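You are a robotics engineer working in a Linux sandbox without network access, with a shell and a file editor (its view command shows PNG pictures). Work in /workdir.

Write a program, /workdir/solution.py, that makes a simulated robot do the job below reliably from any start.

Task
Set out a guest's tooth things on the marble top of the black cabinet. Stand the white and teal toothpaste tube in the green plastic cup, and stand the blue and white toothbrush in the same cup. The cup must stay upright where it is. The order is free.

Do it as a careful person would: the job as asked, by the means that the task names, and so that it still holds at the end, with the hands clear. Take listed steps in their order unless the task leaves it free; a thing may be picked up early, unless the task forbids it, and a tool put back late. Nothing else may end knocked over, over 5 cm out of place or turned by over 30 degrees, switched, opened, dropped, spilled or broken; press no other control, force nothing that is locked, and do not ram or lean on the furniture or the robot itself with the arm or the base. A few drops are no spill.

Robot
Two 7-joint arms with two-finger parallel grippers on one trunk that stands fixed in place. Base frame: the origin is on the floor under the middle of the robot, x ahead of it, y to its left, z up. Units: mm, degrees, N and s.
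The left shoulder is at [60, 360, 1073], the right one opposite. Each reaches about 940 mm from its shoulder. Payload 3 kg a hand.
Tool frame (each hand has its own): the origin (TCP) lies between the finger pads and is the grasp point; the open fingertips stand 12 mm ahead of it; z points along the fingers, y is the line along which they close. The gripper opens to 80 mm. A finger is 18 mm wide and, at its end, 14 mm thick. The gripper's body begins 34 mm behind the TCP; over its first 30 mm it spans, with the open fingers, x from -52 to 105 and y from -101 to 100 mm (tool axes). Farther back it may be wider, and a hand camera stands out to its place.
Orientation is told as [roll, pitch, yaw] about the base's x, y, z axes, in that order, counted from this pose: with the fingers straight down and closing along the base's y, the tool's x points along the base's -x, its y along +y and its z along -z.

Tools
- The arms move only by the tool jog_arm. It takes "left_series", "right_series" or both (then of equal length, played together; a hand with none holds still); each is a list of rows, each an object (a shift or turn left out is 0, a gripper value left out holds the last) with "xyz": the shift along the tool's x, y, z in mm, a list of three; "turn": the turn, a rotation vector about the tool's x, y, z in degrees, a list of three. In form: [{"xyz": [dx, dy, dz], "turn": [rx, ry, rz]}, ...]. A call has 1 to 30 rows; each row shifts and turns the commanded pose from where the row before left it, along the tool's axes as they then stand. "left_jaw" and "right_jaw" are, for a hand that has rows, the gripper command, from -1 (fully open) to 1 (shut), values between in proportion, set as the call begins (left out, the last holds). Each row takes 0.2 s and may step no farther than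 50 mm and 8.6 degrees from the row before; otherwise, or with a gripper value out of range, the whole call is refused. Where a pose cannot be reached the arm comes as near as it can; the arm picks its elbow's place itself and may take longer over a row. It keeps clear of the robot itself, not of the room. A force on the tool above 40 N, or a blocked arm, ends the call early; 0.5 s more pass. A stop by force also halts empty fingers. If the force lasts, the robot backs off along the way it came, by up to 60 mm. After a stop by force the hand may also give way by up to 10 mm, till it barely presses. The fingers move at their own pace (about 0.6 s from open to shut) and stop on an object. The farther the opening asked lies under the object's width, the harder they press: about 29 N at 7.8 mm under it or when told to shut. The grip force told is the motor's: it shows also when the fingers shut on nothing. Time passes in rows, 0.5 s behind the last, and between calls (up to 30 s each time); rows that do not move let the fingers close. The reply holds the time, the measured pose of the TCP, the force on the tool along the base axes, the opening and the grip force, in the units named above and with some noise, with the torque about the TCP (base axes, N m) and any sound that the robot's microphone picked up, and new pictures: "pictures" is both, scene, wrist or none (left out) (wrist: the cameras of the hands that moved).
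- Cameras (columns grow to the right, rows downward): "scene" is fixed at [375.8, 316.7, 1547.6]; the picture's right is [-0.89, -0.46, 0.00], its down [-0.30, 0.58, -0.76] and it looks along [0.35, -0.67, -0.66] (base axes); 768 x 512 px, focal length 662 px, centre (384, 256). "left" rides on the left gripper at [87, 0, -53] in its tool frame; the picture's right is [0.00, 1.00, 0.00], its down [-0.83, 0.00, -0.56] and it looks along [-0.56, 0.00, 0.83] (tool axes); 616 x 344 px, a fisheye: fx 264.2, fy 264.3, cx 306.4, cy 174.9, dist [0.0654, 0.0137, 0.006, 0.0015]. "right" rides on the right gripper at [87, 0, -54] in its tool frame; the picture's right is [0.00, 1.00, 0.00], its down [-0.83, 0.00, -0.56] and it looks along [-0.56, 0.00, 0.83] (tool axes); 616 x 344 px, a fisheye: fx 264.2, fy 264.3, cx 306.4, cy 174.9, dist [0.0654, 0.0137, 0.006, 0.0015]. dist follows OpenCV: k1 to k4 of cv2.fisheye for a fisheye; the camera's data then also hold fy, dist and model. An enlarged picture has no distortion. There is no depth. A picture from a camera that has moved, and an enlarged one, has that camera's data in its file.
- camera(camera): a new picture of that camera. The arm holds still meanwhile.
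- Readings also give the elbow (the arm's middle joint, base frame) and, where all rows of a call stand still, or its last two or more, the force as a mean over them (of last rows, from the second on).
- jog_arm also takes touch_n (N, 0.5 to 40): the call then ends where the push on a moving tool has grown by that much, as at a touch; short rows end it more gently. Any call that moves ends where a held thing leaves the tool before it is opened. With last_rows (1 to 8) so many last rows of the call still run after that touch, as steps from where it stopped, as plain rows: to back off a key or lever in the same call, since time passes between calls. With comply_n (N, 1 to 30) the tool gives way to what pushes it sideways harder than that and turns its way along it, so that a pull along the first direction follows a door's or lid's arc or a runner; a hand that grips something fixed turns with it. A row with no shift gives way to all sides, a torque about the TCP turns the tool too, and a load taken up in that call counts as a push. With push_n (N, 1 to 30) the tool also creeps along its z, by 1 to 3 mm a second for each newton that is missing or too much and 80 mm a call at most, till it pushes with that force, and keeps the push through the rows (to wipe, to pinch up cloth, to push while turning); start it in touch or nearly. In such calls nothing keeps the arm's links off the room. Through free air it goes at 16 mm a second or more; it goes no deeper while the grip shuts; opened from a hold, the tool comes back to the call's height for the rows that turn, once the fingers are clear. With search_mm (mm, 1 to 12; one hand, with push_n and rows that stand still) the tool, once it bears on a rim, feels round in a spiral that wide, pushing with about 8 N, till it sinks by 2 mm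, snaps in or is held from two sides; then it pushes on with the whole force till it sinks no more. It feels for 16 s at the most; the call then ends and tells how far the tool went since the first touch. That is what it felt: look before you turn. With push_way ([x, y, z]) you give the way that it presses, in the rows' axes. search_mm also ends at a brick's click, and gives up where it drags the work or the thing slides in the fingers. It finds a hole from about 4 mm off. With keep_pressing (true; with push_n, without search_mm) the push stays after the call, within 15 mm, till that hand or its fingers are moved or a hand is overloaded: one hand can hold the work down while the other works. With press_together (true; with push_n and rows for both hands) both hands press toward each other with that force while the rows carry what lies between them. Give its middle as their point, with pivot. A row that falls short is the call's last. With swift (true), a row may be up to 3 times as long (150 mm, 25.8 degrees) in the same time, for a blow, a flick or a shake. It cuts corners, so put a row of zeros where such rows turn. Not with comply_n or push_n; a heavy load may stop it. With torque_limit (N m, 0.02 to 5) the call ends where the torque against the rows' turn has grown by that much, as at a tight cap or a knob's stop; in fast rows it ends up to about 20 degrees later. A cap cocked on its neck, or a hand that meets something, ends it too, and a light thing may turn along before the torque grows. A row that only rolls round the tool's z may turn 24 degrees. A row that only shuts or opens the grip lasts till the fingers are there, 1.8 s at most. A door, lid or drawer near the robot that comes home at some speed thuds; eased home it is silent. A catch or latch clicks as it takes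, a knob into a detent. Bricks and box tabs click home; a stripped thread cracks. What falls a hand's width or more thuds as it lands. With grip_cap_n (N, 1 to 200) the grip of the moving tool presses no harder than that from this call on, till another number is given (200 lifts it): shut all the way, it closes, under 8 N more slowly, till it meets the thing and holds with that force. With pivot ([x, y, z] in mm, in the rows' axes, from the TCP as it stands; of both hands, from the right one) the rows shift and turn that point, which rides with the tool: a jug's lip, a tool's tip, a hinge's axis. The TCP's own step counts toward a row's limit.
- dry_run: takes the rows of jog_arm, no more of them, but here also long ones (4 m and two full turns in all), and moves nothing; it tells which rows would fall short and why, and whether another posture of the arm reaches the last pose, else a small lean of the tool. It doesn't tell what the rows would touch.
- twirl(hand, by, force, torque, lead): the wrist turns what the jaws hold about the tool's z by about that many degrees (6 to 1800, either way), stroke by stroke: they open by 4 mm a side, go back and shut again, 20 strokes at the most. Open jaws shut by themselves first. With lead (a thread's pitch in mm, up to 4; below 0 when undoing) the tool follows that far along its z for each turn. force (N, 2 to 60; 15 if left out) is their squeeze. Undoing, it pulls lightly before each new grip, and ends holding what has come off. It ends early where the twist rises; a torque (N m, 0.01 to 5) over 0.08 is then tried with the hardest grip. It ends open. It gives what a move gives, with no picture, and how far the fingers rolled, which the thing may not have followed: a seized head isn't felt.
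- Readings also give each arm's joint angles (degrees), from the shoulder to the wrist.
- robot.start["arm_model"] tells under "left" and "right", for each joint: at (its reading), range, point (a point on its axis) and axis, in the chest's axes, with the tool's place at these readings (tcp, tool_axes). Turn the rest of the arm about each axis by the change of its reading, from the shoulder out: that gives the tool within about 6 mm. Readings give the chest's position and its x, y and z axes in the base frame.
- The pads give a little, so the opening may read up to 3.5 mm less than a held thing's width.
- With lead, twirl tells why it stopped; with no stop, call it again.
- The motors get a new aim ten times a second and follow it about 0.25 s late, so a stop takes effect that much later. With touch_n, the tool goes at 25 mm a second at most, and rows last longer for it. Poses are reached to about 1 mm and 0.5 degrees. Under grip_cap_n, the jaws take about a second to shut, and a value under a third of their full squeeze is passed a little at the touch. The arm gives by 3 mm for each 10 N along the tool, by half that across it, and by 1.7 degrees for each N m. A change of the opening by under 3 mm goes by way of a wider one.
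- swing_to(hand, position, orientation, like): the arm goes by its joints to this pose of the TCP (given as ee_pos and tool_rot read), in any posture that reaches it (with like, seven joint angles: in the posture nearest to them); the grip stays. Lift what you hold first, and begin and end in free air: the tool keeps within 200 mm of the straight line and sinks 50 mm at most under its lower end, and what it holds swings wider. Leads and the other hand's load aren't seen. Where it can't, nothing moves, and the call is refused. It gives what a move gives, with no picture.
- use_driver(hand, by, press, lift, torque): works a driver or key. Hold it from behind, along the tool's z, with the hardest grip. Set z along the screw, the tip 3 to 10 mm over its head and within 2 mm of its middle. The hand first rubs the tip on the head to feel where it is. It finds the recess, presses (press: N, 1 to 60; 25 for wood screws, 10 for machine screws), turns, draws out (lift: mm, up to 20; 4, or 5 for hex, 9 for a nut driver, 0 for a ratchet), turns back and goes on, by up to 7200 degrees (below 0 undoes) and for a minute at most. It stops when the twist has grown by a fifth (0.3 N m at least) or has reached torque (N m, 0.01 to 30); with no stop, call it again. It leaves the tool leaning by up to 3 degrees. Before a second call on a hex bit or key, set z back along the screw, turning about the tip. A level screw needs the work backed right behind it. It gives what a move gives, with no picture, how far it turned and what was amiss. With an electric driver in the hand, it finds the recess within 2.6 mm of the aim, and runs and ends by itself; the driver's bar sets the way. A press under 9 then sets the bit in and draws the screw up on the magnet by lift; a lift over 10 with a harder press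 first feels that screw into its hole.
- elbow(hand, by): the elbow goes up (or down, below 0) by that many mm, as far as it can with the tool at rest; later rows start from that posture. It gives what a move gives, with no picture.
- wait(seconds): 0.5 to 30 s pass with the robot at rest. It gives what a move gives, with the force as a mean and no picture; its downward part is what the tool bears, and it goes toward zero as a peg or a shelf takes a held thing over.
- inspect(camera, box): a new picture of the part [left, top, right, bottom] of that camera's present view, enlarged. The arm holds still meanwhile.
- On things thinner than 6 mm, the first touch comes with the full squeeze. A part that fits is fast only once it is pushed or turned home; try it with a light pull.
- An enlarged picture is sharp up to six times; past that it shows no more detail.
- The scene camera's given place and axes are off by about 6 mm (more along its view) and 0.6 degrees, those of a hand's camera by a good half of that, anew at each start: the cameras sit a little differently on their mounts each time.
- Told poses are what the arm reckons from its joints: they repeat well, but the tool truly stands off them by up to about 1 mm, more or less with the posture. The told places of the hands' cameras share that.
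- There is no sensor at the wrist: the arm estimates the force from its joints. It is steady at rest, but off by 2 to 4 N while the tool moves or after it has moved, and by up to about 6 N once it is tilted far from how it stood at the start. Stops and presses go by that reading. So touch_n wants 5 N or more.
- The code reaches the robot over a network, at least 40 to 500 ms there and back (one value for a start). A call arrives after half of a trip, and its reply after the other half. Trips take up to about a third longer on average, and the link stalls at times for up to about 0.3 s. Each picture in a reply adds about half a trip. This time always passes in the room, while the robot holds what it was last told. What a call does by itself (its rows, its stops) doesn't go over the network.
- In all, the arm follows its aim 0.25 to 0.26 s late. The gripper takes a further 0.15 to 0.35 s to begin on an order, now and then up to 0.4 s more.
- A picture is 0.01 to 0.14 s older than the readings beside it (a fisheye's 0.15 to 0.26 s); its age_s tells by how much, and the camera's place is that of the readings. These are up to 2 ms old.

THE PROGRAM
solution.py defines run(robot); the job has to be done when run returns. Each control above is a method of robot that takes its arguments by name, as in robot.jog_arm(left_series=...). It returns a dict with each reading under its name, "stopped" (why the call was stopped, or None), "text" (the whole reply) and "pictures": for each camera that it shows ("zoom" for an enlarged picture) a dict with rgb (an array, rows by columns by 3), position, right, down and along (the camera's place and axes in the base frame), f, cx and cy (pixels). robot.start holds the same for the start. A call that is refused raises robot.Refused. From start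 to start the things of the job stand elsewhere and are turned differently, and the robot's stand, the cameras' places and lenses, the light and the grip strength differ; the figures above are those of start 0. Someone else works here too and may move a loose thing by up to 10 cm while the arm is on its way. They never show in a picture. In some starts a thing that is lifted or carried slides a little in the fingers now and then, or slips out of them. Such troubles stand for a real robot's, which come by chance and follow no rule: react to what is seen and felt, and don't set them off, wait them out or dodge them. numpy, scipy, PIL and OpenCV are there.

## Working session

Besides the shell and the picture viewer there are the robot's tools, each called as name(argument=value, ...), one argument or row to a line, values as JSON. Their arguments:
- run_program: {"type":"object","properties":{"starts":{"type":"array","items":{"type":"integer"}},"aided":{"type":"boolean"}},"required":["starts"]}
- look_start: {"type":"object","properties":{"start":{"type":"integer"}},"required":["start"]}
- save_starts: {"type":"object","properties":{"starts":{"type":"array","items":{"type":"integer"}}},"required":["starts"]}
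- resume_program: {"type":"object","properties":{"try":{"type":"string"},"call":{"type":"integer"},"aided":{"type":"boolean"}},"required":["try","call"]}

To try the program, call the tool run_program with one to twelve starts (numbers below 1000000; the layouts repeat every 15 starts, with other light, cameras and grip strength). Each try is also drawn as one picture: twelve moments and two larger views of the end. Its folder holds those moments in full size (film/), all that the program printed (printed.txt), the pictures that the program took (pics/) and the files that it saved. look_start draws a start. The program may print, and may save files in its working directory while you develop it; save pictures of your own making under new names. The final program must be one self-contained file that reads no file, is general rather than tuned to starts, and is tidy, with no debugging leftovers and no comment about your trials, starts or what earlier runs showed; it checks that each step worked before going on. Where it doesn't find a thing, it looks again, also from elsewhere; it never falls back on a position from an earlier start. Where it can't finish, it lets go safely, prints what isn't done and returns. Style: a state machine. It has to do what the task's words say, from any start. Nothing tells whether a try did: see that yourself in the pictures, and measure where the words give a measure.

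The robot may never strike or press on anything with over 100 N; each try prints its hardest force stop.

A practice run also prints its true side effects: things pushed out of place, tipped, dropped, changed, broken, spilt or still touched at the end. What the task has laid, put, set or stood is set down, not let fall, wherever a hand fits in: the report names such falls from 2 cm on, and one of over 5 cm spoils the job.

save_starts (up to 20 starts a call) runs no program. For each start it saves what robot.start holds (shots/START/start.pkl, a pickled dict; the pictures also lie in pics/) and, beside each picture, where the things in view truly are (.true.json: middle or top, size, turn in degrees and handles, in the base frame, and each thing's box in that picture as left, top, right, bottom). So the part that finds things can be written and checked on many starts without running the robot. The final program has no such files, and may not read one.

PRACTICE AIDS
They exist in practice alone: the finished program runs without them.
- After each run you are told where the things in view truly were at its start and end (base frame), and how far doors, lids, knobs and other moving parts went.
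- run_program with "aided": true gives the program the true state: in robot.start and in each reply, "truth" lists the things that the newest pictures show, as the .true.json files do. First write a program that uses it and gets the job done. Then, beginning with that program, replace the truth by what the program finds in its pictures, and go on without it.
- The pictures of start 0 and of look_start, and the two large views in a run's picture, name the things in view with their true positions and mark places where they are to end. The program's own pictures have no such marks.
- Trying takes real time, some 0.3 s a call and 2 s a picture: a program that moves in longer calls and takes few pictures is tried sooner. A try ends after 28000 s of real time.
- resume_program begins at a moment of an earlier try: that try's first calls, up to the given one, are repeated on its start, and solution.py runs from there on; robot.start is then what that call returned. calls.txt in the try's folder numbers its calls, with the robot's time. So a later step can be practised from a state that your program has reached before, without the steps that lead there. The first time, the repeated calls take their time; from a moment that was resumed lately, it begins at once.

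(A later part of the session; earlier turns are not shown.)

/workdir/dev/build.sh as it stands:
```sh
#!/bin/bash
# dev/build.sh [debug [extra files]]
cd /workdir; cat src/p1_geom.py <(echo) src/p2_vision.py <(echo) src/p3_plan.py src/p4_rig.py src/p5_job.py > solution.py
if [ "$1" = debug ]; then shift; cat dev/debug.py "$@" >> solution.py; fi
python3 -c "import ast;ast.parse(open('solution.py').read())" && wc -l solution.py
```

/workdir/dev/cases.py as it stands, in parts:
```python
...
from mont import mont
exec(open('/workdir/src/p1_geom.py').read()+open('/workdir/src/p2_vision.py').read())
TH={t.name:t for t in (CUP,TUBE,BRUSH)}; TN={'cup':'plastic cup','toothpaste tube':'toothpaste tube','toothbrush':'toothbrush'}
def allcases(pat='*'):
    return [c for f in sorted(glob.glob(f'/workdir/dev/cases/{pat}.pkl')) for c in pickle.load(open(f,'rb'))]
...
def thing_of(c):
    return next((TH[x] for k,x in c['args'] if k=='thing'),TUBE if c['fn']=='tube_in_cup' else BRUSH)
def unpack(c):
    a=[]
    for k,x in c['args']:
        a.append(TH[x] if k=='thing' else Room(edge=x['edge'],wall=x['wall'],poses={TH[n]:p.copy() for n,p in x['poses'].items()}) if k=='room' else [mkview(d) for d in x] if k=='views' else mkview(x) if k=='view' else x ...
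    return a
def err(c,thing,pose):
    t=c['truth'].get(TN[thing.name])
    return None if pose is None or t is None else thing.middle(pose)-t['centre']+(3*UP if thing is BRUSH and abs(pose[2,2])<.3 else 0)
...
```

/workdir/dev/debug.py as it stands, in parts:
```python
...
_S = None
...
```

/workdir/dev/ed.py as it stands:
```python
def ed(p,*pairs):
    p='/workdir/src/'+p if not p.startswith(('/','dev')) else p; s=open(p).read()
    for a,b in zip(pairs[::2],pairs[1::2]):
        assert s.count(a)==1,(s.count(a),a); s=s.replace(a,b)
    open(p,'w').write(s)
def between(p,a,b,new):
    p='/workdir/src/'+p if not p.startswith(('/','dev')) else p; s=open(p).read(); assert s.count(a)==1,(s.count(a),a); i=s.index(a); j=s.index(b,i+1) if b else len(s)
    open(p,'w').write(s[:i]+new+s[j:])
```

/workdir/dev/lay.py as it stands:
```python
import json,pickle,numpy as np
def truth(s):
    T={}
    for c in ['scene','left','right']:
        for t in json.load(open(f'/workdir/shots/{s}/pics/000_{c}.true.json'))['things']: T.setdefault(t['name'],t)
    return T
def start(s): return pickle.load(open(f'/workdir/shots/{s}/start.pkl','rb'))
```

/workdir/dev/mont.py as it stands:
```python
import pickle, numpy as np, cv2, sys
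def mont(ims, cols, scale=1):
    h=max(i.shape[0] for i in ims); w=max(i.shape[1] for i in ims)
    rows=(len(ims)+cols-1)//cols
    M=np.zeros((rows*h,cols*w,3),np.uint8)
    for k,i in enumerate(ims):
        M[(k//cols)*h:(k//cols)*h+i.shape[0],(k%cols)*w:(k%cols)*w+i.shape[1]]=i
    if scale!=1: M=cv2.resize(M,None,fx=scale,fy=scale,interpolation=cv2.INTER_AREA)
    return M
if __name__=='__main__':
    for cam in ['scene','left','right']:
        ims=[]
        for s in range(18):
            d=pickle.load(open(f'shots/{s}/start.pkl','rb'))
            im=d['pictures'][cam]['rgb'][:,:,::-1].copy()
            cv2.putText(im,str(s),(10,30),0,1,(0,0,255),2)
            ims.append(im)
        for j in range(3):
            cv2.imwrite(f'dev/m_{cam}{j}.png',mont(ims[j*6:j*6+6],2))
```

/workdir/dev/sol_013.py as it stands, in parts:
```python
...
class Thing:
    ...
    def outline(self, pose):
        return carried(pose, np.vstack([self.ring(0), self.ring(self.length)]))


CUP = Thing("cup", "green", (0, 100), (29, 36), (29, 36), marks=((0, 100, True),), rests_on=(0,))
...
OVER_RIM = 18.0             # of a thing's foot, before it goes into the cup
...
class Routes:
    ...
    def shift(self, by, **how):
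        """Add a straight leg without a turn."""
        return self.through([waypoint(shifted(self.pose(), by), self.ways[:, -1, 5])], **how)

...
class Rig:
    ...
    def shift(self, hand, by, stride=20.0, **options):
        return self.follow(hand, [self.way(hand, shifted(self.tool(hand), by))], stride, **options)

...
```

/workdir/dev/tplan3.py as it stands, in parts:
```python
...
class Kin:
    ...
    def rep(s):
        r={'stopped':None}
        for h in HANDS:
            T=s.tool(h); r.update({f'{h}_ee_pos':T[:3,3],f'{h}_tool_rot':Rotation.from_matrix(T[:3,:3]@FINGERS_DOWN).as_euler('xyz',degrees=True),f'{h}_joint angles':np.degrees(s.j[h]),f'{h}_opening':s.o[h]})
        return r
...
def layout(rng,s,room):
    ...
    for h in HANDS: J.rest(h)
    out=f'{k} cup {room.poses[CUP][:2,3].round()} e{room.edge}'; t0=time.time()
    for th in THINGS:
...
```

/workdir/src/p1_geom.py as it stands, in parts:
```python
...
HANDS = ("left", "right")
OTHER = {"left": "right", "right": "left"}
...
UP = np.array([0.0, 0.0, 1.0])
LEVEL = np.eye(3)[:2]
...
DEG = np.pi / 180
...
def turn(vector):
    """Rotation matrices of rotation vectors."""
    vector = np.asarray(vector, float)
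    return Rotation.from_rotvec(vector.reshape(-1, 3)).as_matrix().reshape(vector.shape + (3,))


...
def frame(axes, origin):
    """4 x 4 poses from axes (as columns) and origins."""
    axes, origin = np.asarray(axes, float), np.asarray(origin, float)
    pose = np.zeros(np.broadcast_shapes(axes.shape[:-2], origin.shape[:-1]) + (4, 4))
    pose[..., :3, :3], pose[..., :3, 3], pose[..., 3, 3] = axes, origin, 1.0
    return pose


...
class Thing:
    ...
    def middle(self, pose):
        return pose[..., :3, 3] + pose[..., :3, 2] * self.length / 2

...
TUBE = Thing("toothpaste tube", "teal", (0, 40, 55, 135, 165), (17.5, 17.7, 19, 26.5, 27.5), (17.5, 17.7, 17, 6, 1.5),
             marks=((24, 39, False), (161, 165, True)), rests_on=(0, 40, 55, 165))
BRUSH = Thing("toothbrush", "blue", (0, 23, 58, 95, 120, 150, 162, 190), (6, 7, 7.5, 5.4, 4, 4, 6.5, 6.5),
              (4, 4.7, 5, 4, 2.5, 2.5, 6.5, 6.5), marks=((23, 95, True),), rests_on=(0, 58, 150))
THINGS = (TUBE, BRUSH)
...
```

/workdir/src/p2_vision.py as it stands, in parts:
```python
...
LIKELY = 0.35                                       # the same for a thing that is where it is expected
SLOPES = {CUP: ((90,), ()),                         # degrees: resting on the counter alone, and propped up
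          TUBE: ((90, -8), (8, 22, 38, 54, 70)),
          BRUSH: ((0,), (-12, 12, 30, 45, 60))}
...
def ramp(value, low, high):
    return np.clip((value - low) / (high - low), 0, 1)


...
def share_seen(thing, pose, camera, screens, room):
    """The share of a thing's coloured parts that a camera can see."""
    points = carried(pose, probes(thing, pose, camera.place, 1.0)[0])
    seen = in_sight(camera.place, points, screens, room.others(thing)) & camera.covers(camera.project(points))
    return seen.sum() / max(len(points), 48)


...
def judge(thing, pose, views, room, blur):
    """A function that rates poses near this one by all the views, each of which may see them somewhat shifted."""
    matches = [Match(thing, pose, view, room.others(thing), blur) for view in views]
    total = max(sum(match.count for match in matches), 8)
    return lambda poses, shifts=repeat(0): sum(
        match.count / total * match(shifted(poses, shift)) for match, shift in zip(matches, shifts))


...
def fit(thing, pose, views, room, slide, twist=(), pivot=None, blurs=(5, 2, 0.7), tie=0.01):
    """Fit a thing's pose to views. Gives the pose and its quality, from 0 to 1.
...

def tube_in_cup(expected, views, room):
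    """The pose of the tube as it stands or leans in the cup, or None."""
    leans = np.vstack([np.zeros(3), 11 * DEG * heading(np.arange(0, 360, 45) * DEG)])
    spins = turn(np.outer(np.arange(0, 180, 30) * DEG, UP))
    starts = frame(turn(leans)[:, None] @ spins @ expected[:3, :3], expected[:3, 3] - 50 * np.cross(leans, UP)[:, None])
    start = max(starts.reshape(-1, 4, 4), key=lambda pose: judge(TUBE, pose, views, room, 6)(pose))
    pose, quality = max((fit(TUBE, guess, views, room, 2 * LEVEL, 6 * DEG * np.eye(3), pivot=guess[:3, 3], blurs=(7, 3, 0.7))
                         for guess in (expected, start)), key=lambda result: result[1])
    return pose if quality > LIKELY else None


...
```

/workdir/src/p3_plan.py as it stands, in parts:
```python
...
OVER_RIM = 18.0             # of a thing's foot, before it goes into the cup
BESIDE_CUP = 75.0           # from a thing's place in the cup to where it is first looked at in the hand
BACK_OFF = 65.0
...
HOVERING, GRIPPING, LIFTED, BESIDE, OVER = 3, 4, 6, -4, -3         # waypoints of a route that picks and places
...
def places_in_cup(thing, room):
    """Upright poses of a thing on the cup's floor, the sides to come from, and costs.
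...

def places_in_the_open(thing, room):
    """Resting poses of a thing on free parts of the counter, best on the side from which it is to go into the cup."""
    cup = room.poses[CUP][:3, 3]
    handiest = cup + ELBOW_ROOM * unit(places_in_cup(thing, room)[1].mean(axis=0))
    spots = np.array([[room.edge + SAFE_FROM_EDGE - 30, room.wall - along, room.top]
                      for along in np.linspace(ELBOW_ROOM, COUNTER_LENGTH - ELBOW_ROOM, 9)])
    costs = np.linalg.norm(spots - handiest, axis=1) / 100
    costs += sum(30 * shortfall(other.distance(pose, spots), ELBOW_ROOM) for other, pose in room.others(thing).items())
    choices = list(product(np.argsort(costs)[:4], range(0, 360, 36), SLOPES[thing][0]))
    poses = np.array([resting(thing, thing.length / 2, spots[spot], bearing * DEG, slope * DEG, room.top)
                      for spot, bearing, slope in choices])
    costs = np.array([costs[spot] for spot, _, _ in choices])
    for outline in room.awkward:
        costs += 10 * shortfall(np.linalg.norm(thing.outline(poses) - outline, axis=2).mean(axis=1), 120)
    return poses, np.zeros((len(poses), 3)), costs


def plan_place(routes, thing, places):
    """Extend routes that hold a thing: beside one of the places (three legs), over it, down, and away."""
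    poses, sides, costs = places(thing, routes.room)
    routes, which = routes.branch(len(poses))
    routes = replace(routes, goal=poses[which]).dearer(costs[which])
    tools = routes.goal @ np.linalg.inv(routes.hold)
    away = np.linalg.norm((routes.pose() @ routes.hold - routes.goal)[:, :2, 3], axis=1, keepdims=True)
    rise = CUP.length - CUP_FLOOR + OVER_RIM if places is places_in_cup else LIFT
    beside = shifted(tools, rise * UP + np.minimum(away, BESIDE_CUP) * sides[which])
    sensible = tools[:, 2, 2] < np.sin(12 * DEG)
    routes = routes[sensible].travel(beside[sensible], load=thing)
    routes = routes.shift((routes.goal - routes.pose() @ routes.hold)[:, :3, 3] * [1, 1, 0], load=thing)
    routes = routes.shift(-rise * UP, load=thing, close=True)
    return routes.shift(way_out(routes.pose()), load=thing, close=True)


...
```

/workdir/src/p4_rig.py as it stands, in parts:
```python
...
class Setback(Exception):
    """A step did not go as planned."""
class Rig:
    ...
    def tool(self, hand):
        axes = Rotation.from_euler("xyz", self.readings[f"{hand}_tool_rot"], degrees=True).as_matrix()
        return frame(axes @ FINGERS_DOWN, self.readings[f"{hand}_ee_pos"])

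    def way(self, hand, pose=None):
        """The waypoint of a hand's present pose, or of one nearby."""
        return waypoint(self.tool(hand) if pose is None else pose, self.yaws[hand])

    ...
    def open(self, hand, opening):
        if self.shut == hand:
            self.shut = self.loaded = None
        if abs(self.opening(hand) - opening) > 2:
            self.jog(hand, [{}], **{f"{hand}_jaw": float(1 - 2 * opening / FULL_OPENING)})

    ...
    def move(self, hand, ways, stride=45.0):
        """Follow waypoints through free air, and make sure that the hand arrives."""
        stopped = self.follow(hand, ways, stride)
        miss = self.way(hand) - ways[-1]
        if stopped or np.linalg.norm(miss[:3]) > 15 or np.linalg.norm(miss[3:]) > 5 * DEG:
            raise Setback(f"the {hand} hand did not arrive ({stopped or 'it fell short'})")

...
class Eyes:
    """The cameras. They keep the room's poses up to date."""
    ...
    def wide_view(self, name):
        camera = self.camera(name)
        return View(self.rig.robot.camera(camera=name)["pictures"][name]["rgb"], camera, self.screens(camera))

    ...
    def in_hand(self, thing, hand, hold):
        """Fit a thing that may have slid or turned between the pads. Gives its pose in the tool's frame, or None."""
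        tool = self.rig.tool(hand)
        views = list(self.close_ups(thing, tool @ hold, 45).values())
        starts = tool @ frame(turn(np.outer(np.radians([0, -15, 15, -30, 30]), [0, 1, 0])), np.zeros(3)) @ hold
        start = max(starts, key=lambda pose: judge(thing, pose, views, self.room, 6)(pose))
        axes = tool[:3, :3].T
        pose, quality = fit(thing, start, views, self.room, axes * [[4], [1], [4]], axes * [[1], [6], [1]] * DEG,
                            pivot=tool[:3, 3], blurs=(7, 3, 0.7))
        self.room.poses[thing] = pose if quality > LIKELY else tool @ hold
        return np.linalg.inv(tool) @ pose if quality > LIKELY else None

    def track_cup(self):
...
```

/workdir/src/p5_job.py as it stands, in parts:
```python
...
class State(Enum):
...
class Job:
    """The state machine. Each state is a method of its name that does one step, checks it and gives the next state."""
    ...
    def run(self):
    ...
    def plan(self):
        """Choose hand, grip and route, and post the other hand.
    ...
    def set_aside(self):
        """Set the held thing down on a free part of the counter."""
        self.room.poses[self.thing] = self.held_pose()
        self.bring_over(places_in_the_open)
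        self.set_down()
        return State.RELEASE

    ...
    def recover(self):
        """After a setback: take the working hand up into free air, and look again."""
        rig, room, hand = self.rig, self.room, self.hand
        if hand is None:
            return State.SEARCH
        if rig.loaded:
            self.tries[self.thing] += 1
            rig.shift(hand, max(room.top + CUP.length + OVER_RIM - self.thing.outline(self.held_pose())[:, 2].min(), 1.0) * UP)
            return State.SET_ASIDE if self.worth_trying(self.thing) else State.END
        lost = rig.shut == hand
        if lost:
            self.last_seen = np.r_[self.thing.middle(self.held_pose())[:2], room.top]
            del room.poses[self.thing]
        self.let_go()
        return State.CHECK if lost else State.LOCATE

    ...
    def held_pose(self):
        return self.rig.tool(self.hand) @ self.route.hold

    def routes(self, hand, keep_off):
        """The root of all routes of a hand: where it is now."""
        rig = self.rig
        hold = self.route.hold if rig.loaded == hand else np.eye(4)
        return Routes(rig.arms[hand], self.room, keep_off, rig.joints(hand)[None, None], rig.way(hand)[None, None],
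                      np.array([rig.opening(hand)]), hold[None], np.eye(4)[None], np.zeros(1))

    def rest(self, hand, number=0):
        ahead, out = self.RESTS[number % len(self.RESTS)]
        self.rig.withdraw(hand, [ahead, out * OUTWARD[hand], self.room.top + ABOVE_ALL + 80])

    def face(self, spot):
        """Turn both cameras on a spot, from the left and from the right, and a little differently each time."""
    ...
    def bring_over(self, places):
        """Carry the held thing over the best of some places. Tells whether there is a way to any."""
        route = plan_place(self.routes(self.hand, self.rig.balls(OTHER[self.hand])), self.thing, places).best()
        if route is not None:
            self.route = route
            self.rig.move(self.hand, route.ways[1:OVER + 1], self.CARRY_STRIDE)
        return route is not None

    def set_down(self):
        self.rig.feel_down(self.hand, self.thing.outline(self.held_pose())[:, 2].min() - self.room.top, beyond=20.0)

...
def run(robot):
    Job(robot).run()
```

View /workdir/dev/v.png

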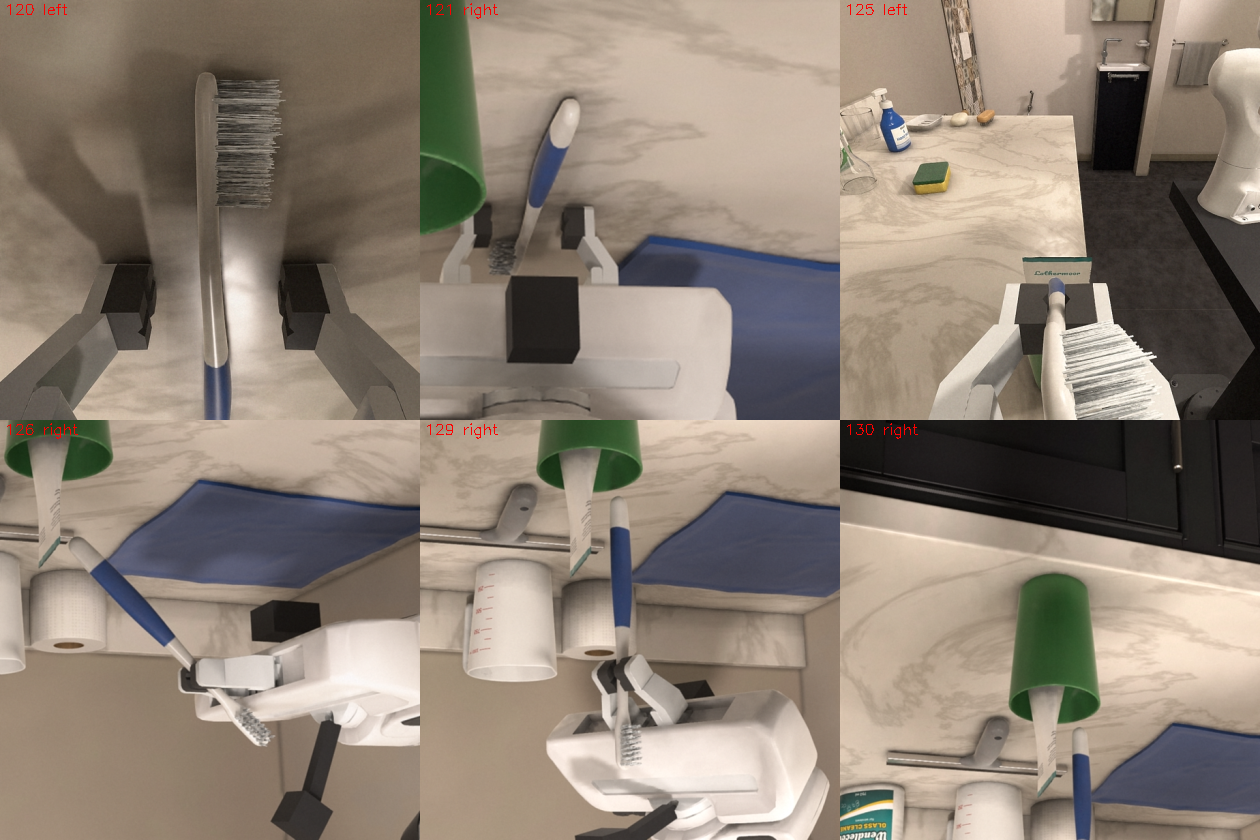

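```bash
cd /workdir && cat > /tmp/e.py <<'EOF'
import sys; sys.path.insert(0,'/workdir/dev')
from ed import *
ed('p3_plan.py',
'BESIDE_CUP = 75.0 ','BESIDE_CUP = 90.0 ',
'''def places_in_the_open(thing, room):
''','''def places_in_the_open(thing, room, propped=False):
''',
'range(0, 360, 36), SLOPES[thing][0]))','range(0, 360, 36), SLOPES[thing][propped]))',
'''    costs = np.array([costs[spot] for spot, _, _ in choices])
''','''    costs = np.array([costs[spot] + propped * abs(slope) / 4 for spot, _, slope in choices])
''',
'''def plan_place(routes''','''def places_on_one_end(thing, room):
    """The same for a thing that hangs too askew to be laid flat: it comes down on one end and swivels in the pads."""
    return places_in_the_open(thing, room, propped=True)


def plan_place(routes''')
ed('p4_rig.py',
'''        starts = tool @ frame(turn(np.outer(np.radians([0, -15, 15, -30, 30]), [0, 1, 0])), np.zeros(3)) @ hold
        start = max(starts, key=lambda pose: judge(thing, pose, views, self.room, 6)(pose))
        axes = tool[:3, :3].T
        pose, quality = fit(thing, start, views, self.room, axes * [[4], [1], [4]], axes * [[1], [6], [1]] * DEG,
                            pivot=tool[:3, 3], blurs=(7, 3, 0.7))
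        self.room.poses[thing] = pose if quality > LIKELY else tool @ hold
        return np.linalg.inv(tool) @ pose if quality > LIKELY else None
''','''        swivels = frame(turn(np.outer(np.arange(-80, 81, 10) * DEG, [0, 1, 0])), np.zeros(3))
        slides = frame(np.eye(3), np.outer([0, -12, -24], UP))
        axes = tool[:3, :3].T
        pose = refit(thing, tool @ hold, tool @ swivels[:, None] @ hold @ slides, views, self.room,
                     axes * [[4], [1], [4]], axes * [[1], [6], [1]] * DEG, pivot=tool[:3, 3])
        self.room.poses[thing] = tool @ hold if pose is None else pose
        return None if pose is None else np.linalg.inv(tool) @ pose
''')
ed('p2_vision.py',
'''def tube_in_cup(expected''','''def refit(thing, expected, alternatives, views, room, slide, twist, pivot=None):
    """Fit a thing from its expected pose and from the likeliest alternative. Gives the better pose, or None.

    It turns about its foot unless a pivot is given.
    """
    def promise(pose):
        seen = max(share_seen(thing, pose, view.camera, view.screens, room) for view in views)
        return ramp(seen, 0, 0.4) * judge(thing, pose, views, room, 6)(pose)

    if not views:
        return None
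    pose, quality = max((fit(thing, start, views, room, slide, twist, start[:3, 3] if pivot is None else pivot, (7, 3, 0.7))
                         for start in (expected, max(alternatives.reshape(-1, 4, 4), key=promise))),
                        key=lambda result: result[1])
    return pose if quality > LIKELY else None


def tube_in_cup(expected''',
'''    start = max(starts.reshape(-1, 4, 4), key=lambda pose: judge(TUBE, pose, views, room, 6)(pose))
    pose, quality = max((fit(TUBE, guess, views, room, 2 * LEVEL, 6 * DEG * np.eye(3), pivot=guess[:3, 3], blurs=(7, 3, 0.7))
                         for guess in (expected, start)), key=lambda result: result[1])
    return pose if quality > LIKELY else None
''','''    return refit(TUBE, expected, starts, views, room, 2 * LEVEL, 6 * DEG * np.eye(3))
''')
ed('p5_job.py',
'''        self.bring_over(places_in_the_open)
        self.set_down()
''','''        if not (self.bring_over(places_in_the_open) or self.bring_over(places_on_one_end)):
            raise Setback(f"no free way to set the {self.thing.name} down")
        self.set_down()
''',
'beyond=20.0)','beyond=50.0)')
EOF
python3 /tmp/e.py; cat dev/t2.py dev/t2s.py dev/harvest.py; ls dev/cases | sed 's/_[0-9]*\.pkl//; s/.*start[0-9]*_//' | sed 's/^[0-9]*_//' | sort | uniq -c
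```

```text
"""t2.py PAT [thing] [by] : rerun vision cases with the present source; writes /tmp/t2_PAT.pkl"""
from cases import *
out=[]
for c in allcases(sys.argv[1]):
    th=thing_of(c)
    if c['fn']=='blue_in_cup' or len(sys.argv)>2 and sys.argv[2] not in th.name or len(sys.argv)>3 and sys.argv[3]!=c['by']: continue
    a=unpack(c); r=globals()[c['fn']](*a,**c['kw']); o=c['old']
    if c['fn']=='tube_in_cup': r,o=(r,float(r is not None)),(o,float(o is not None))
    out.append((c['run'],c['call'],th.name,c['by'],o[1],err(c,th,o[0]),r[1],err(c,th,r[0])))
pickle.dump(out,open('/tmp/t2_%s.pkl'%sys.argv[1].replace('*','').replace('[','').replace(']',''),'wb'))
import pickle,glob,numpy as np,collections
R=[r for f in glob.glob('/tmp/t2_*.pkl') for r in pickle.load(open(f,'rb'))]
G=collections.defaultdict(list)
for r in R: G[r[2],r[3]].append(r)
for k,v in sorted(G.items()):
    print(k,len(v))
    for nm,i in (('old',4),('new',6)):
        ok=[(r[i],np.linalg.norm(r[i+1])) for r in v if r[i+1] is not None and np.linalg.norm(r[i+1])<20]
        gh=[round(float(r[i]),2) for r in v if r[i+1] is not None and np.linalg.norm(r[i+1])>=20 and r[i]>.3]
        if ok: q,e=np.array(ok).T; print('   ',nm,len(ok),'q',np.percentile(q,[0,10,50]).round(2),'err',np.percentile(e,[50,90,100]).round(1),'ghosts',gh)
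"""harvest.py SOLFILE RUN... : replay and store the inputs of every top-level vision call in dev/cases/RUN.pkl"""
import sys,pickle,os,io,contextlib,copy
sys.path.insert(0,'/workdir/dev')
from replay import load,Fake
os.makedirs('/workdir/dev/cases',exist_ok=True)
for run_ in sys.argv[2:]:
    L=load(run_); G={'__name__':'__main__'}; exec(open(sys.argv[1]).read(),G)
    files={id(p['rgb']):p['file'] for n,k,r in L for p in r['pictures'].values()}
    V=G['View']; init=V.__init__
    def vinit(s,rgb,*a,**k): init(s,rgb,*a,**k); s.file=files[id(rgb)]; s.name=G['_S'].log[-1][1].get('camera')
    V.__init__=vinit
    cases=[]; depth=[0]
    def pack(v): return dict(file=v.file,name=v.name,cam=copy.deepcopy(vars(v.camera)),screens=v.screens)
    def wrap(name):
        f=G[name]
        def g(*a,**k):
            if depth[0]: return f(*a,**k)
            b=[]
            for x in a:
                if isinstance(x,G['Thing']): b.append(('thing',x.name))
                elif isinstance(x,G['Room']): b.append(('room',dict(edge=x.edge,wall=x.wall,poses={t.name:p.copy() for t,p in x.poses.items()})))
                elif isinstance(x,list) and all(isinstance(v,V) for v in x): b.append(('views',[pack(v) for v in x]))
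                elif isinstance(x,V): b.append(('view',pack(x)))
                else: b.append(('raw',copy.deepcopy(x)))
            fr=sys._getframe(1)
            while fr.f_code.co_name.startswith('<'): fr=fr.f_back
            depth[0]=1
            try: r=f(*a,**k)
            finally: depth[0]=0
            cases.append(dict(run=run_,call=len(G['_S'].log)-1,fn=name,by=fr.f_code.co_name,args=b,kw=copy.deepcopy(k),old=copy.deepcopy(r),truth=copy.deepcopy(G['_S'].truth)))
            return r
        G[name]=g
    for n in ('fit','identify','tube_in_cup','blue_in_cup'): wrap(n)
    out=io.StringIO()
    with contextlib.redirect_stdout(out):
        try: G['run'](Fake(L))
        except SystemExit: pass
    print(run_,len(cases),'DIVERGED' in out.getvalue(),flush=True)
    pickle.dump(cases,open(f'/workdir/dev/cases/{run_}.pkl','wb'))
      1 start10.pkl
      1 start11.pkl
      2 start12.pkl
      1 start13.pkl
      1 start14.pkl
      1 start2.pkl
      1 start200.pkl
      1 start201.pkl
      1 start202.pkl
      1 start203.pkl
      1 start204.pkl
      1 start205.pkl
      1 start206.pkl
      1 start207.pkl
      1 start208.pkl
      1 start209.pkl
      1 start210.pkl
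      1 start6.pkl
      1 start7.pkl
      1 start8.pkl
      1 start9.pkl
```

```bash
cd /workdir && python3 - <<'EOF'
import sys; sys.path.insert(0,'/workdir/dev')
from ed import *
ed('p5_job.py',
'''            rig.shift(hand, max(room.top + CUP.length + OVER_RIM - self.thing.outline(self.held_pose())[:, 2].min(), 1.0) * UP)
''','''            rig.shift(hand, max(TUBE.length + OVER_RIM - self.held_height(), 1.0) * UP)
''',
'''    def routes(self, hand, keep_off):''','''    def held_height(self):
        return self.thing.outline(self.held_pose())[:, 2].min() - self.room.top

    def routes(self, hand, keep_off):''',
'self.thing.outline(self.held_pose())[:, 2].min() - self.room.top, beyond','self.held_height(), beyond')
ed('dev/harvest.py',"            return r\n","            if fr.f_code.co_name=='in_hand': cases[-1].update(tool=fr.f_locals['tool'],hold=fr.f_locals['hold'])\n            return r\n")
EOF
cd dev; export OMP_NUM_THREADS=1 OPENBLAS_NUM_THREADS=1
(python3 harvest.py sol_013.py $(ls ../runs | grep ^013) > /tmp/h13.txt 2>&1 &
 (python3 harvest.py sol_012.py $(ls ../runs | grep ^012 | grep -v 'start2$'); python3 harvest.py sol_011.py $(ls ../runs | grep ^011_start20)) > /tmp/h12.txt 2>&1; wait); cat /tmp/h13.txt /tmp/h12.txt | tr '\n' ';'; cat cases.py
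```

```text
013_start212 55 False;013_start216 44 False;013_start217 61 False;013_start218 88 False;013_start219 74 False;013_start220 80 False;013_start221 56 False;013_start222 58 False;013_start223 43 False;013_start224 43 False;013_start225 43 False;013_start226 51 False;012_start208 50 False;012_start210 41 False;012_start211 46 False;012_start212 177 False;012_start213 48 False;012_start214 40 False;012_start215 43 False;011_start200 40 False;011_start201 49 False;011_start202 50 False;011_start203 41 False;011_start204 56 False;011_start205 44 False;011_start206 54 False;011_start207 41 False;011_start208 57 False;011_start209 46 False;import sys,pickle,glob,cv2,numpy as np,time
sys.path.insert(0,'/workdir/dev')
from mont import mont
exec(open('/workdir/src/p1_geom.py').read()+open('/workdir/src/p2_vision.py').read())
TH={t.name:t for t in (CUP,TUBE,BRUSH)}; TN={'cup':'plastic cup','toothpaste tube':'toothpaste tube','toothbrush':'toothbrush'}
def allcases(pat='*'):
    return [c for f in sorted(glob.glob(f'/workdir/dev/cases/{pat}.pkl')) for c in pickle.load(open(f,'rb'))]
def mkview(d):
    rgb=cv2.imread(d['file'])[...,::-1].copy(); v=View(rgb,Camera(**d['cam']),d['screens']); v.rgb=rgb; v.name=d['name']; return v
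def thing_of(c):
    return next((TH[x] for k,x in c['args'] if k=='thing'),TUBE if c['fn']=='tube_in_cup' else BRUSH)
def unpack(c):
    a=[]
    for k,x in c['args']:
        a.append(TH[x] if k=='thing' else Room(edge=x['edge'],wall=x['wall'],poses={TH[n]:p.copy() for n,p in x['poses'].items()}) if k=='room' else [mkview(d) for d in x] if k=='views' else mkview(x) if k=='view' else x)
    return a
def err(c,thing,pose):
    t=c['truth'].get(TN[thing.name])
    return None if pose is None or t is None else thing.middle(pose)-t['centre']+(3*UP if thing is BRUSH and abs(pose[2,2])<.3 else 0)
def overlay(thing,pose,v,room,label='',size=400):
    im=v.rgb[...,::-1].copy(); s=size/max(im.shape[:2]); im=cv2.resize(im,None,fx=s,fy=s,interpolation=cv2.INTER_AREA)
    if pose is not None:
        m=Match(thing,pose,v,room.others(thing),.7)
        for p,w in zip(v.camera.project(carried(pose,m.points)),m.weights):
            cv2.circle(im,tuple(np.int32(((p+.5)*s-.5)*8)),8,(0,0,255) if w>0 else (255,0,255),-1,cv2.LINE_AA,3)
    cv2.putText(im,label+' '+v.name,(4,14),0,.45,(0,0,255),1); return im
```

```bash
cd /workdir/dev && cat > t3.py <<'EOF'
"""t3.py PAT : in_hand / tube_in_cup cases with the present source, also with a falsified expected hold"""
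from cases import *
exec(open('/workdir/src/p3_plan.py').read()+open('/workdir/src/p4_rig.py').read())
from types import SimpleNamespace as NS
rng=np.random.default_rng(0); R=[]
for c in allcases(sys.argv[1]):
    th=thing_of(c); n=lambda p: None if p is None else round(float(np.linalg.norm(err(c,th,p))),1)
    if c['by']=='in_hand' and 'tool' in c:
        _,_,views,room,*_=unpack(c); tool=c['tool']
        E=NS(rig=NS(tool=lambda h:tool),room=room,close_ups=lambda *a:dict(enumerate(views)))
        t=time.time(); h=Eyes.in_hand(E,th,'left',c['hold']); t=time.time()-t
        a=rng.uniform(-70,70); d=rng.uniform(0,25); true=np.linalg.inv(tool)@c['old'][0]
        h2=Eyes.in_hand(E,th,'left',frame(turn([0,a*DEG,0]),np.zeros(3))@true@frame(np.eye(3),d*UP))
        r=(c['run'],c['call'],'hand',th.name[-5:],n(c['old'][0] if c['old'][1]>LIKELY else None),n(None if h is None else tool@h),n(None if h2 is None else tool@h2),round(a),round(d),round(t,1))
    elif c['fn']=='tube_in_cup':
        p=tube_in_cup(*unpack(c)); r=(c['run'],c['call'],'cup','tube',n(c['old']),n(p),n(p))
    else: continue
    R.append(r)
    if any((x is None)!=(r[4] is None) or x is not None and abs(x-r[4])>2 for x in r[5:7]) or (r[5] or 0)>8: print(r,flush=True)
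for k in ('hand','cup'): print(k,sum(r[2]==k for r in R))
EOF
export OMP_NUM_THREADS=1 OPENBLAS_NUM_THREADS=1
(timeout 550 python3 t3.py '013*' > /tmp/a.txt 2>&1 & timeout 550 python3 t3.py '01[12]*' > /tmp/b.txt 2>&1; wait); cat /tmp/a.txt /tmp/b.txt
```

```text
('013_start212', 45, 'hand', ' tube', 5.9, 1.9, 2.0, 19, 7, 0.5)
hand 52
cup 41
('011_start200', 82, 'hand', 'brush', 2.1, 2.1, 4.4, 44, 23, 0.5)
('011_start210', 146, 'cup', 'tube', 9.4, 9.8, 9.8)
hand 68
cup 62
```

```bash
cd /workdir/dev && cat > tplan4.py <<'EOF'
"""droop Monte Carlo: tplan4.py A B"""
from tplan3 import *
import copy
for k in range(int(sys.argv[1]),int(sys.argv[2])):
    rng=np.random.default_rng(k); s=k%15; R=Kin(start(s)); J=Job(R); room=J.room; room.edge,room.wall=E[s],W[s]; room.poses.update(layout(rng,s,room))
    c=truth(s)['beaker']['top']; 
    for h in HANDS: J.rest(h)
    out=f'{k} cup {room.poses[CUP][:2,3].round()} e{room.edge}'
    for th in THINGS:
        J.thing=th; out+=f' | {th.name[-5:]}:'
        with contextlib.redirect_stdout(io.StringIO()):
            J.face(room.poses[CUP][:3,3]+80*UP); J.face(th.middle(room.poses[th])); st=J.plan()
        if st is State.APPROACH and J.places is places_in_cup:
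            route=J.route; h=J.hand; J.rig.move(h,route.ways[1:BESIDE+1]); R.o[h]=route.width; j0=R.j[h].copy(); y0=J.rig.yaws[h]
            g=route.pose(GRIPPING); com=th.middle(route.hold); sign=np.sign(np.cross(com,g[:3,:3].T@-UP)[1]+1e-9); lying=abs(room.poses[th][2,2])<.5
            for a in ((15,30,45,60,80) if lying else (20,)):
                R.j[h]=j0.copy(); J.rig.yaws[h]=y0; J.rig.readings.update(R.rep()); J.rig.shut=J.rig.loaded=h
                J.route=replace(route,hold=frame(turn([0,sign*a*DEG,0]),np.zeros(3))@route.hold); room.poses[th]=J.held_pose()
                out+=f' {a}'+('C' if J.bring_over(places_in_cup) else '-')
                room.poses[th]=J.held_pose()
                for n in range(2):
                    if J.bring_over(places_in_the_open): out+='o'; break
                    if J.bring_over(places_on_one_end): out+=f'p{np.degrees(np.arcsin(J.route.goal[2,2])):.0f}/{np.degrees(np.arccos(-J.rig.tool(h)[2,2])):.0f}'; break
                    out+='!'; J.rig.shift(h,max(TUBE.length+OVER_RIM-J.held_height(),1.)*UP)
            J.rig.shut=J.rig.loaded=None; J.hand=None; room.poses[th]=route.goal
        else:
            P=places_in_cup(th,room); room.poses[th]=P[0][np.argmin(P[2])]
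        for h in HANDS: J.rest(h)
    print(out,flush=True)
EOF
export OMP_NUM_THREADS=1 OPENBLAS_NUM_THREADS=1
(timeout 550 python3 tplan4.py 0 12 > /tmp/a.txt 2>&1 & timeout 550 python3 tplan4.py 12 24 > /tmp/b.txt 2>&1; wait); cat /tmp/a.txt /tmp/b.txt
```

```text
0 cup [ 678. -253.] e520 |  tube: 15Co 30Co 45Co 60Co 80Co | brush:
1 cup [603. -38.] e520 |  tube: 20Co | brush:
2 cup [843. -52.] e570 |  tube: 15Co 30Co 45Co 60Co 80-o | brush: 15Co 30Co 45-o 60-p12/48 80-p30/50
3 cup [580. 144.] e520 |  tube: 15Co 30Co 45Co 60Co 80-o | brush: 15Co 30Co 45Co 60-p12/48 80-p30/50
4 cup [715. 212.] e570 |  tube: 20Co | brush: 15Co 30Cp12/18 45Cp12/33 60Cp30/30 80-p30/50
5 cup [808. -68.] e520 |  tube: 15Co 30Co 45Co 60Co 80-o | brush: 15Co 30Co 45Co 60Cp12/48 80-p30/50
6 cup [593. -75.] e470 |  tube: 15Co 30Co 45Co 60Co 80-o | brush: 15Co 30Co 45Co 60-p12/48 80-p30/50
7 cup [794. -50.] e470 |  tube: 20Co | brush: 15Co 30Co 45Co 60-p12/48 80-p30/50
8 cup [ 804. -164.] e520 |  tube: | brush: 15Co 30Co 45Co 60-p12/48 80-p30/50
9 cup [648. -80.] e570 |  tube: 20Co | brush: 15Co 30Cp12/18 45Cp12/33 60Cp30/30 80-p30/50
10 cup [ 719. -158.] e470 |  tube: 20Co | brush: 15Co 30Co 45Cp12/43 60-p12/58 80-p30/60
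11 cup [ 725. -269.] e520 |  tube: 20Co | brush: 15Co 30Co 45Co 60-p12/48 80-p30/50
12 cup [508. 142.] e470 |  tube: 15Co 30Co 45Co 60Co 80-o | brush: 15Cp12/23 30Cp12/38 45Cp30/35 60-p30/50 80-p45/55
13 cup [ 570. -214.] e520 |  tube: | brush: 15Co 30Co 45Co 60-p12/48 80-p30/50
14 cup [702.  50.] e570 |  tube: 20Co | brush: 15Co 30Co 45Co 60-p12/48 80-p30/50
15 cup [ 697. -244.] e520 |  tube: 20Co | brush: 15Co 30Co 45Cp12/43 60-p12/58 80-p30/60
16 cup [562. -35.] e520 |  tube: 15Co 30Co 45Co 60Co 80-o | brush:
17 cup [830. -22.] e570 |  tube: 20Co | brush: 15Co 30Co 45Co 60-p12/48 80-p30/50
18 cup [562. 105.] e520 |  tube: 20Cp38/55 | brush: 15Co 30Co 45Co 60-p12/48 80-p30/50
19 cup [705. 196.] e570 |  tube: 20Co | brush: 15Co 30Co 45Co 60-p12/48 80-p30/50
20 cup [781. -82.] e520 |  tube: 15Co 30Co 45Co 60-o 80-o | brush: 15Co 30Co 45Co 60-p12/48 80-p30/50
21 cup [566. -91.] e470 |  tube: 15Co 30Co 45Co 60Co 80Co | brush: 15Co 30Co 45Co 60-p12/48 80-p30/50
22 cup [752. -25.] e470 |  tube: 15Co 30Co 45Co 60Co 80-o | brush: 15Co 30Cp12/18 45Cp12/33 60Cp30/30 80-p30/50
23 cup [ 795. -158.] e520 |  tube: 20Co | brush:
```

```bash
cd /workdir && cat > dev/x_inject.py <<'EOF'


def _main(robot):
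    cup = _S.truth.get('plastic cup', {}).get('centre') or [0, 0]
    J = Job(robot); done = []
    aim = Job.aim
    def mode():
        c = J.room.poses[CUP][:2, 3]
        return min({'p30': (706, -224), 'p45': (586, -26), 'p60': (575, 130), 'tube_in': (807, -55), 'blind': (596, -77), 'tube_aside': (688, 56)}.items(), key=lambda kv: np.linalg.norm(c - kv[1]))[0]
    def my_aim(self):
        m = mode()
        if m[0] == 'p' and self.thing is BRUSH and not done:
            done.append(1); print('INJECT:', m); keep = SLOPES[BRUSH]; SLOPES[BRUSH] = ((0,), (int(m[1:]),))
            self.room.poses[BRUSH] = self.held_pose(); ok = self.bring_over(places_on_one_end); SLOPES[BRUSH] = keep
            if ok:
                print('    tcp', self.rig.way(self.hand).round(1), 'height', self.held_height()); self.set_down(); self.eyes.wide_view('scene'); self.eyes.wide_view(OTHER[self.hand])
                print('INJECT: after', self.rig.way(self.hand).round(1), self.held_height(), _S.truth['toothbrush']['centre']); return State.RELEASE
        if m == 'tube_aside' and self.thing is TUBE and not done:
            done.append(1); print('INJECT:', m); return State.SET_ASIDE
        r = aim(self)
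        if m == 'tube_in' and self.thing is TUBE and r is State.LOWER and not done:
            done.append(1); print('INJECT:', m); self.rig.shift(self.hand, np.array([0, 28.0, 0]))
        return r
    Job.aim = my_aim
    ident = globals()['identify']
    def blind(thing, views, room):
        return (None, 0.0) if thing is BRUSH and CUP in room.poses and mode() == 'blind' else ident(thing, views, room)
    globals()['identify'] = blind
    J.run()
EOF
dev/build.sh debug dev/x_inject.py
```

```text
1596 solution.py
```

run_program(
  starts=[225,211,213,215,216,224],
  aided=true,
)

```text
start 225: the program ran to its end; ended at 295 s after 213 calls; force stops 0; side effects: none; picture: runs/014_start225/film.png
truly, at the start (base frame, mm): toothpaste tube middle [788.0, -465.0, 942.0], turned 84.0 degrees; beaker top [706.0, -224.0, 864.0], turned -86.0 degrees; toothbrush middle [716.0, -82.0, 868.0], turned -140.0 degrees; plastic cup middle [706.0, -224.0, 910.0], turned -86.0 degrees
truly, at the end (base frame, mm): toothpaste tube middle [707.0, -229.0, 946.0], turned -180.0 degrees; beaker top [706.0, -224.0, 864.0], turned -86.0 degrees; toothbrush middle [680.0, -214.0, 953.0], turned -153.0 degrees; plastic cup middle [706.0, -224.0, 910.0], turned -86.0 degrees; sponge middle [870.0, -270.0, 876.0]; bud vase middle [1030.0, -250.0, 935.0], turned -90.0 degrees
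truly, parts that move: soap dispenser pump slides from 0 (shut) to 13 (open) mm: -0 at the start, -0 to -0 on the way, -0 at the end; top right drawer slides from 0 (shut) to 420 (open) mm: 0 at the start, 0 to 0 on the way, 0 at the end; right cupboard door turns from 0 (shut) to 105 (open) degrees: 0 at the start, 0 to 0 on the way, 0 at the end; left cupboard door turns from 0 (shut) to 105 (open) degrees: 0 at the start, 0 to 0 on the way, 0 at the end; bathroom spray trigger turns from 0 (shut) to 20 (open) degrees: -0 at the start, -0 to -0 on the way, -0 at the end; glass spray trigger turns from 0 (shut) to 20 (open) degrees: -0 at the start, -0 to -0 on the way, -0 at the end; top left drawer slides from 0 (shut) to 420 (open) mm: -0 at the start, -0 to -0 on the way, -0 at the end

start 211: the program ran to its end; ended at 187 s after 141 calls; force stops 0; side effects: none; picture: runs/014_start211/film.png
truly, at the start (base frame, mm): toothpaste tube middle [685.0, -358.0, 942.0], turned -134.0 degrees; beaker top [586.0, -26.0, 864.0], turned 152.0 degrees; toothbrush middle [687.0, 388.0, 868.0], turned 99.0 degrees; plastic cup middle [586.0, -26.0, 910.0], turned 152.0 degrees; sponge middle [870.0, -170.0, 876.0]; squeegee middle [920.0, 250.0, 872.0], turned -90.0 degrees; soap dispenser pump middle [1050.0, -370.0, 1018.0], slid to -0.0 (shut 0.0, open 13.0)
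truly, at the end (base frame, mm): toothpaste tube middle [589.0, -31.0, 946.0], turned -180.0 degrees; beaker top [586.0, -26.0, 864.0], turned 152.0 degrees; toothbrush middle [586.0, -13.0, 959.0], turned -92.0 degrees; plastic cup middle [586.0, -26.0, 910.0], turned 152.0 degrees; sponge middle [870.0, -170.0, 876.0]
truly, parts that move: soap dispenser pump slides from 0 (shut) to 13 (open) mm: -0 at the start, -0 to -0 on the way, -0 at the end; top right drawer slides from 0 (shut) to 420 (open) mm: 0 at the start, 0 to 0 on the way, 0 at the end; top left drawer slides from 0 (shut) to 420 (open) mm: -0 at the start, -0 to -0 on the way, -0 at the end; middle left drawer slides from 0 (shut) to 420 (open) mm: 0 at the start, 0 to 0 on the way, 0 at the end; left cupboard door turns from 0 (shut) to 105 (open) degrees: 0 at the start, 0 to 0 on the way, 0 at the end

start 213: the program ran to its end; ended at 223 s after 137 calls; force stops 0; side effects: none; picture: runs/014_start213/film.png
truly, at the start (base frame, mm): toothpaste tube middle [634.0, -92.0, 942.0], turned -14.0 degrees; beaker top [575.0, 130.0, 864.0], turned -150.0 degrees; toothbrush middle [711.0, 567.0, 868.0], turned -107.0 degrees; plastic cup middle [575.0, 130.0, 910.0], turned -150.0 degrees
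truly, at the end (base frame, mm): toothpaste tube middle [576.0, 124.0, 946.0], turned 0.0 degrees; beaker top [575.0, 130.0, 864.0], turned -150.0 degrees; toothbrush middle [575.0, 142.0, 959.0], turned -82.0 degrees; plastic cup middle [575.0, 130.0, 910.0], turned -150.0 degrees
truly, parts that move: top left drawer slides from 0 (shut) to 420 (open) mm: -0 at the start, -0 to -0 on the way, -0 at the end; middle left drawer slides from 0 (shut) to 420 (open) mm: 0 at the start, 0 to 0 on the way, 0 at the end

start 215: the program ran to its end; ended at 175 s after 110 calls; force stops 0; side effects: none; picture: runs/014_start215/film.png
truly, at the start (base frame, mm): toothpaste tube middle [654.0, -454.0, 942.0], turned -114.0 degrees; beaker top [807.0, -55.0, 864.0], turned 14.0 degrees; toothbrush middle [684.0, 116.0, 868.0], turned 135.0 degrees; plastic cup middle [807.0, -55.0, 910.0], turned 14.0 degrees
truly, at the end (base frame, mm): toothpaste tube middle [808.0, -60.0, 946.0], turned 180.0 degrees; beaker top [807.0, -55.0, 864.0], turned 14.0 degrees; toothbrush middle [809.0, -34.0, 959.0], turned -86.0 degrees; plastic cup middle [807.0, -55.0, 910.0], turned 14.0 degrees; sponge middle [870.0, -220.0, 876.0]; bud vase middle [1030.0, -200.0, 935.0], turned -90.0 degrees; bathroom spray trigger middle [1137.0, -56.0, 1085.0], turned to -0.0 degrees (shut 0.0, open 20.0); soap dispenser pump middle [1050.0, -420.0, 1018.0], slid to -0.0 (shut 0.0, open 13.0); bathroom spray middle [1150.0, -90.0, 995.0], turned -70.0 degrees; squeegee middle [920.0, 200.0, 872.0], turned -90.0 degrees; lid middle [1160.0, -310.0, 1061.0], turned -90.0 degrees; glass spray trigger middle [1129.0, 90.0, 1085.0], turned to -0.0 degrees (shut 0.0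, open 20.0)
truly, parts that move: soap dispenser pump slides from 0 (shut) to 13 (open) mm: -0 at the start, -0 to -0 on the way, -0 at the end; top right drawer slides from 0 (shut) to 420 (open) mm: 0 at the start, 0 to 0 on the way, 0 at the end; glass spray trigger turns from 0 (shut) to 20 (open) degrees: -0 at the start, -0 to -0 on the way, -0 at the end; bathroom spray trigger turns from 0 (shut) to 20 (open) degrees: -0 at the start, -0 to -0 on the way, -0 at the end; left cupboard door turns from 0 (shut) to 105 (open) degrees: 0 at the start, 0 to 0 on the way, 0 at the end; top left drawer slides from 0 (shut) to 420 (open) mm: -0 at the start, -0 to -0 on the way, -0 at the end

start 216: the program ran to its end; ended at 291 s after 214 calls; force stops 0; side effects: none; picture: runs/014_start216/film.png
truly, at the start (base frame, mm): toothpaste tube middle [546.0, -221.0, 942.0], turned -70.0 degrees; beaker top [596.0, -77.0, 864.0], turned -86.0 degrees; toothbrush middle [677.0, 137.0, 868.0], turned 45.0 degrees; plastic cup middle [596.0, -77.0, 910.0], turned -86.0 degrees; squeegee middle [870.0, 150.0, 872.0], turned -90.0 degrees; sponge middle [820.0, -270.0, 876.0]; microfibre cloth middle [911.0, 509.0, 863.0], its own corners [[745.0, 679.0, 863.0], [743.0, 355.0, 863.0], [1066.0, 347.0, 865.0], [1068.0, 670.0, 863.0]], 100% lying open
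truly, at the end (base frame, mm): toothpaste tube middle [597.0, -84.0, 946.0], turned 0.0 degrees; beaker top [596.0, -77.0, 864.0], turned -86.0 degrees; toothbrush middle [677.0, 137.0, 868.0], turned 45.0 degrees; plastic cup middle [596.0, -77.0, 910.0], turned -86.0 degrees; sponge middle [820.0, -270.0, 876.0]
truly, parts that move: top right drawer slides from 0 (shut) to 420 (open) mm: 0 at the start, 0 to 0 on the way, 0 at the end

start 224: the program ran to its end; ended at 165 s after 130 calls; force stops 0; side effects: none; picture: runs/014_start224/film.png
truly, at the start (base frame, mm): toothpaste tube middle [672.0, -113.0, 942.0], turned -36.0 degrees; beaker top [688.0, 56.0, 864.0], turned -146.0 degrees; toothbrush middle [712.0, 409.0, 868.0], turned -76.0 degrees; plastic cup middle [688.0, 56.0, 910.0], turned -146.0 degrees; sponge middle [920.0, -220.0, 876.0]
truly, at the end (base frame, mm): toothpaste tube middle [687.0, 49.0, 946.0], turned 0.0 degrees; beaker top [688.0, 56.0, 864.0], turned -146.0 degrees; toothbrush middle [688.0, 67.0, 959.0], turned -78.0 degrees; plastic cup middle [688.0, 56.0, 910.0], turned -146.0 degrees; sponge middle [920.0, -220.0, 876.0]
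truly, parts that move: soap dispenser pump slides from 0 (shut) to 13 (open) mm: -0 at the start, -0 to -0 on the way, -0 at the end; top right drawer slides from 0 (shut) to 420 (open) mm: 0 at the start, 0 to 0 on the way, 0 at the end; top left drawer slides from 0 (shut) to 420 (open) mm: -0 at the start, -0 to -0 on the way, -0 at the end; middle left drawer slides from 0 (shut) to 420 (open) mm: 0 at the start, 0 to 0 on the way, 0 at the end
```

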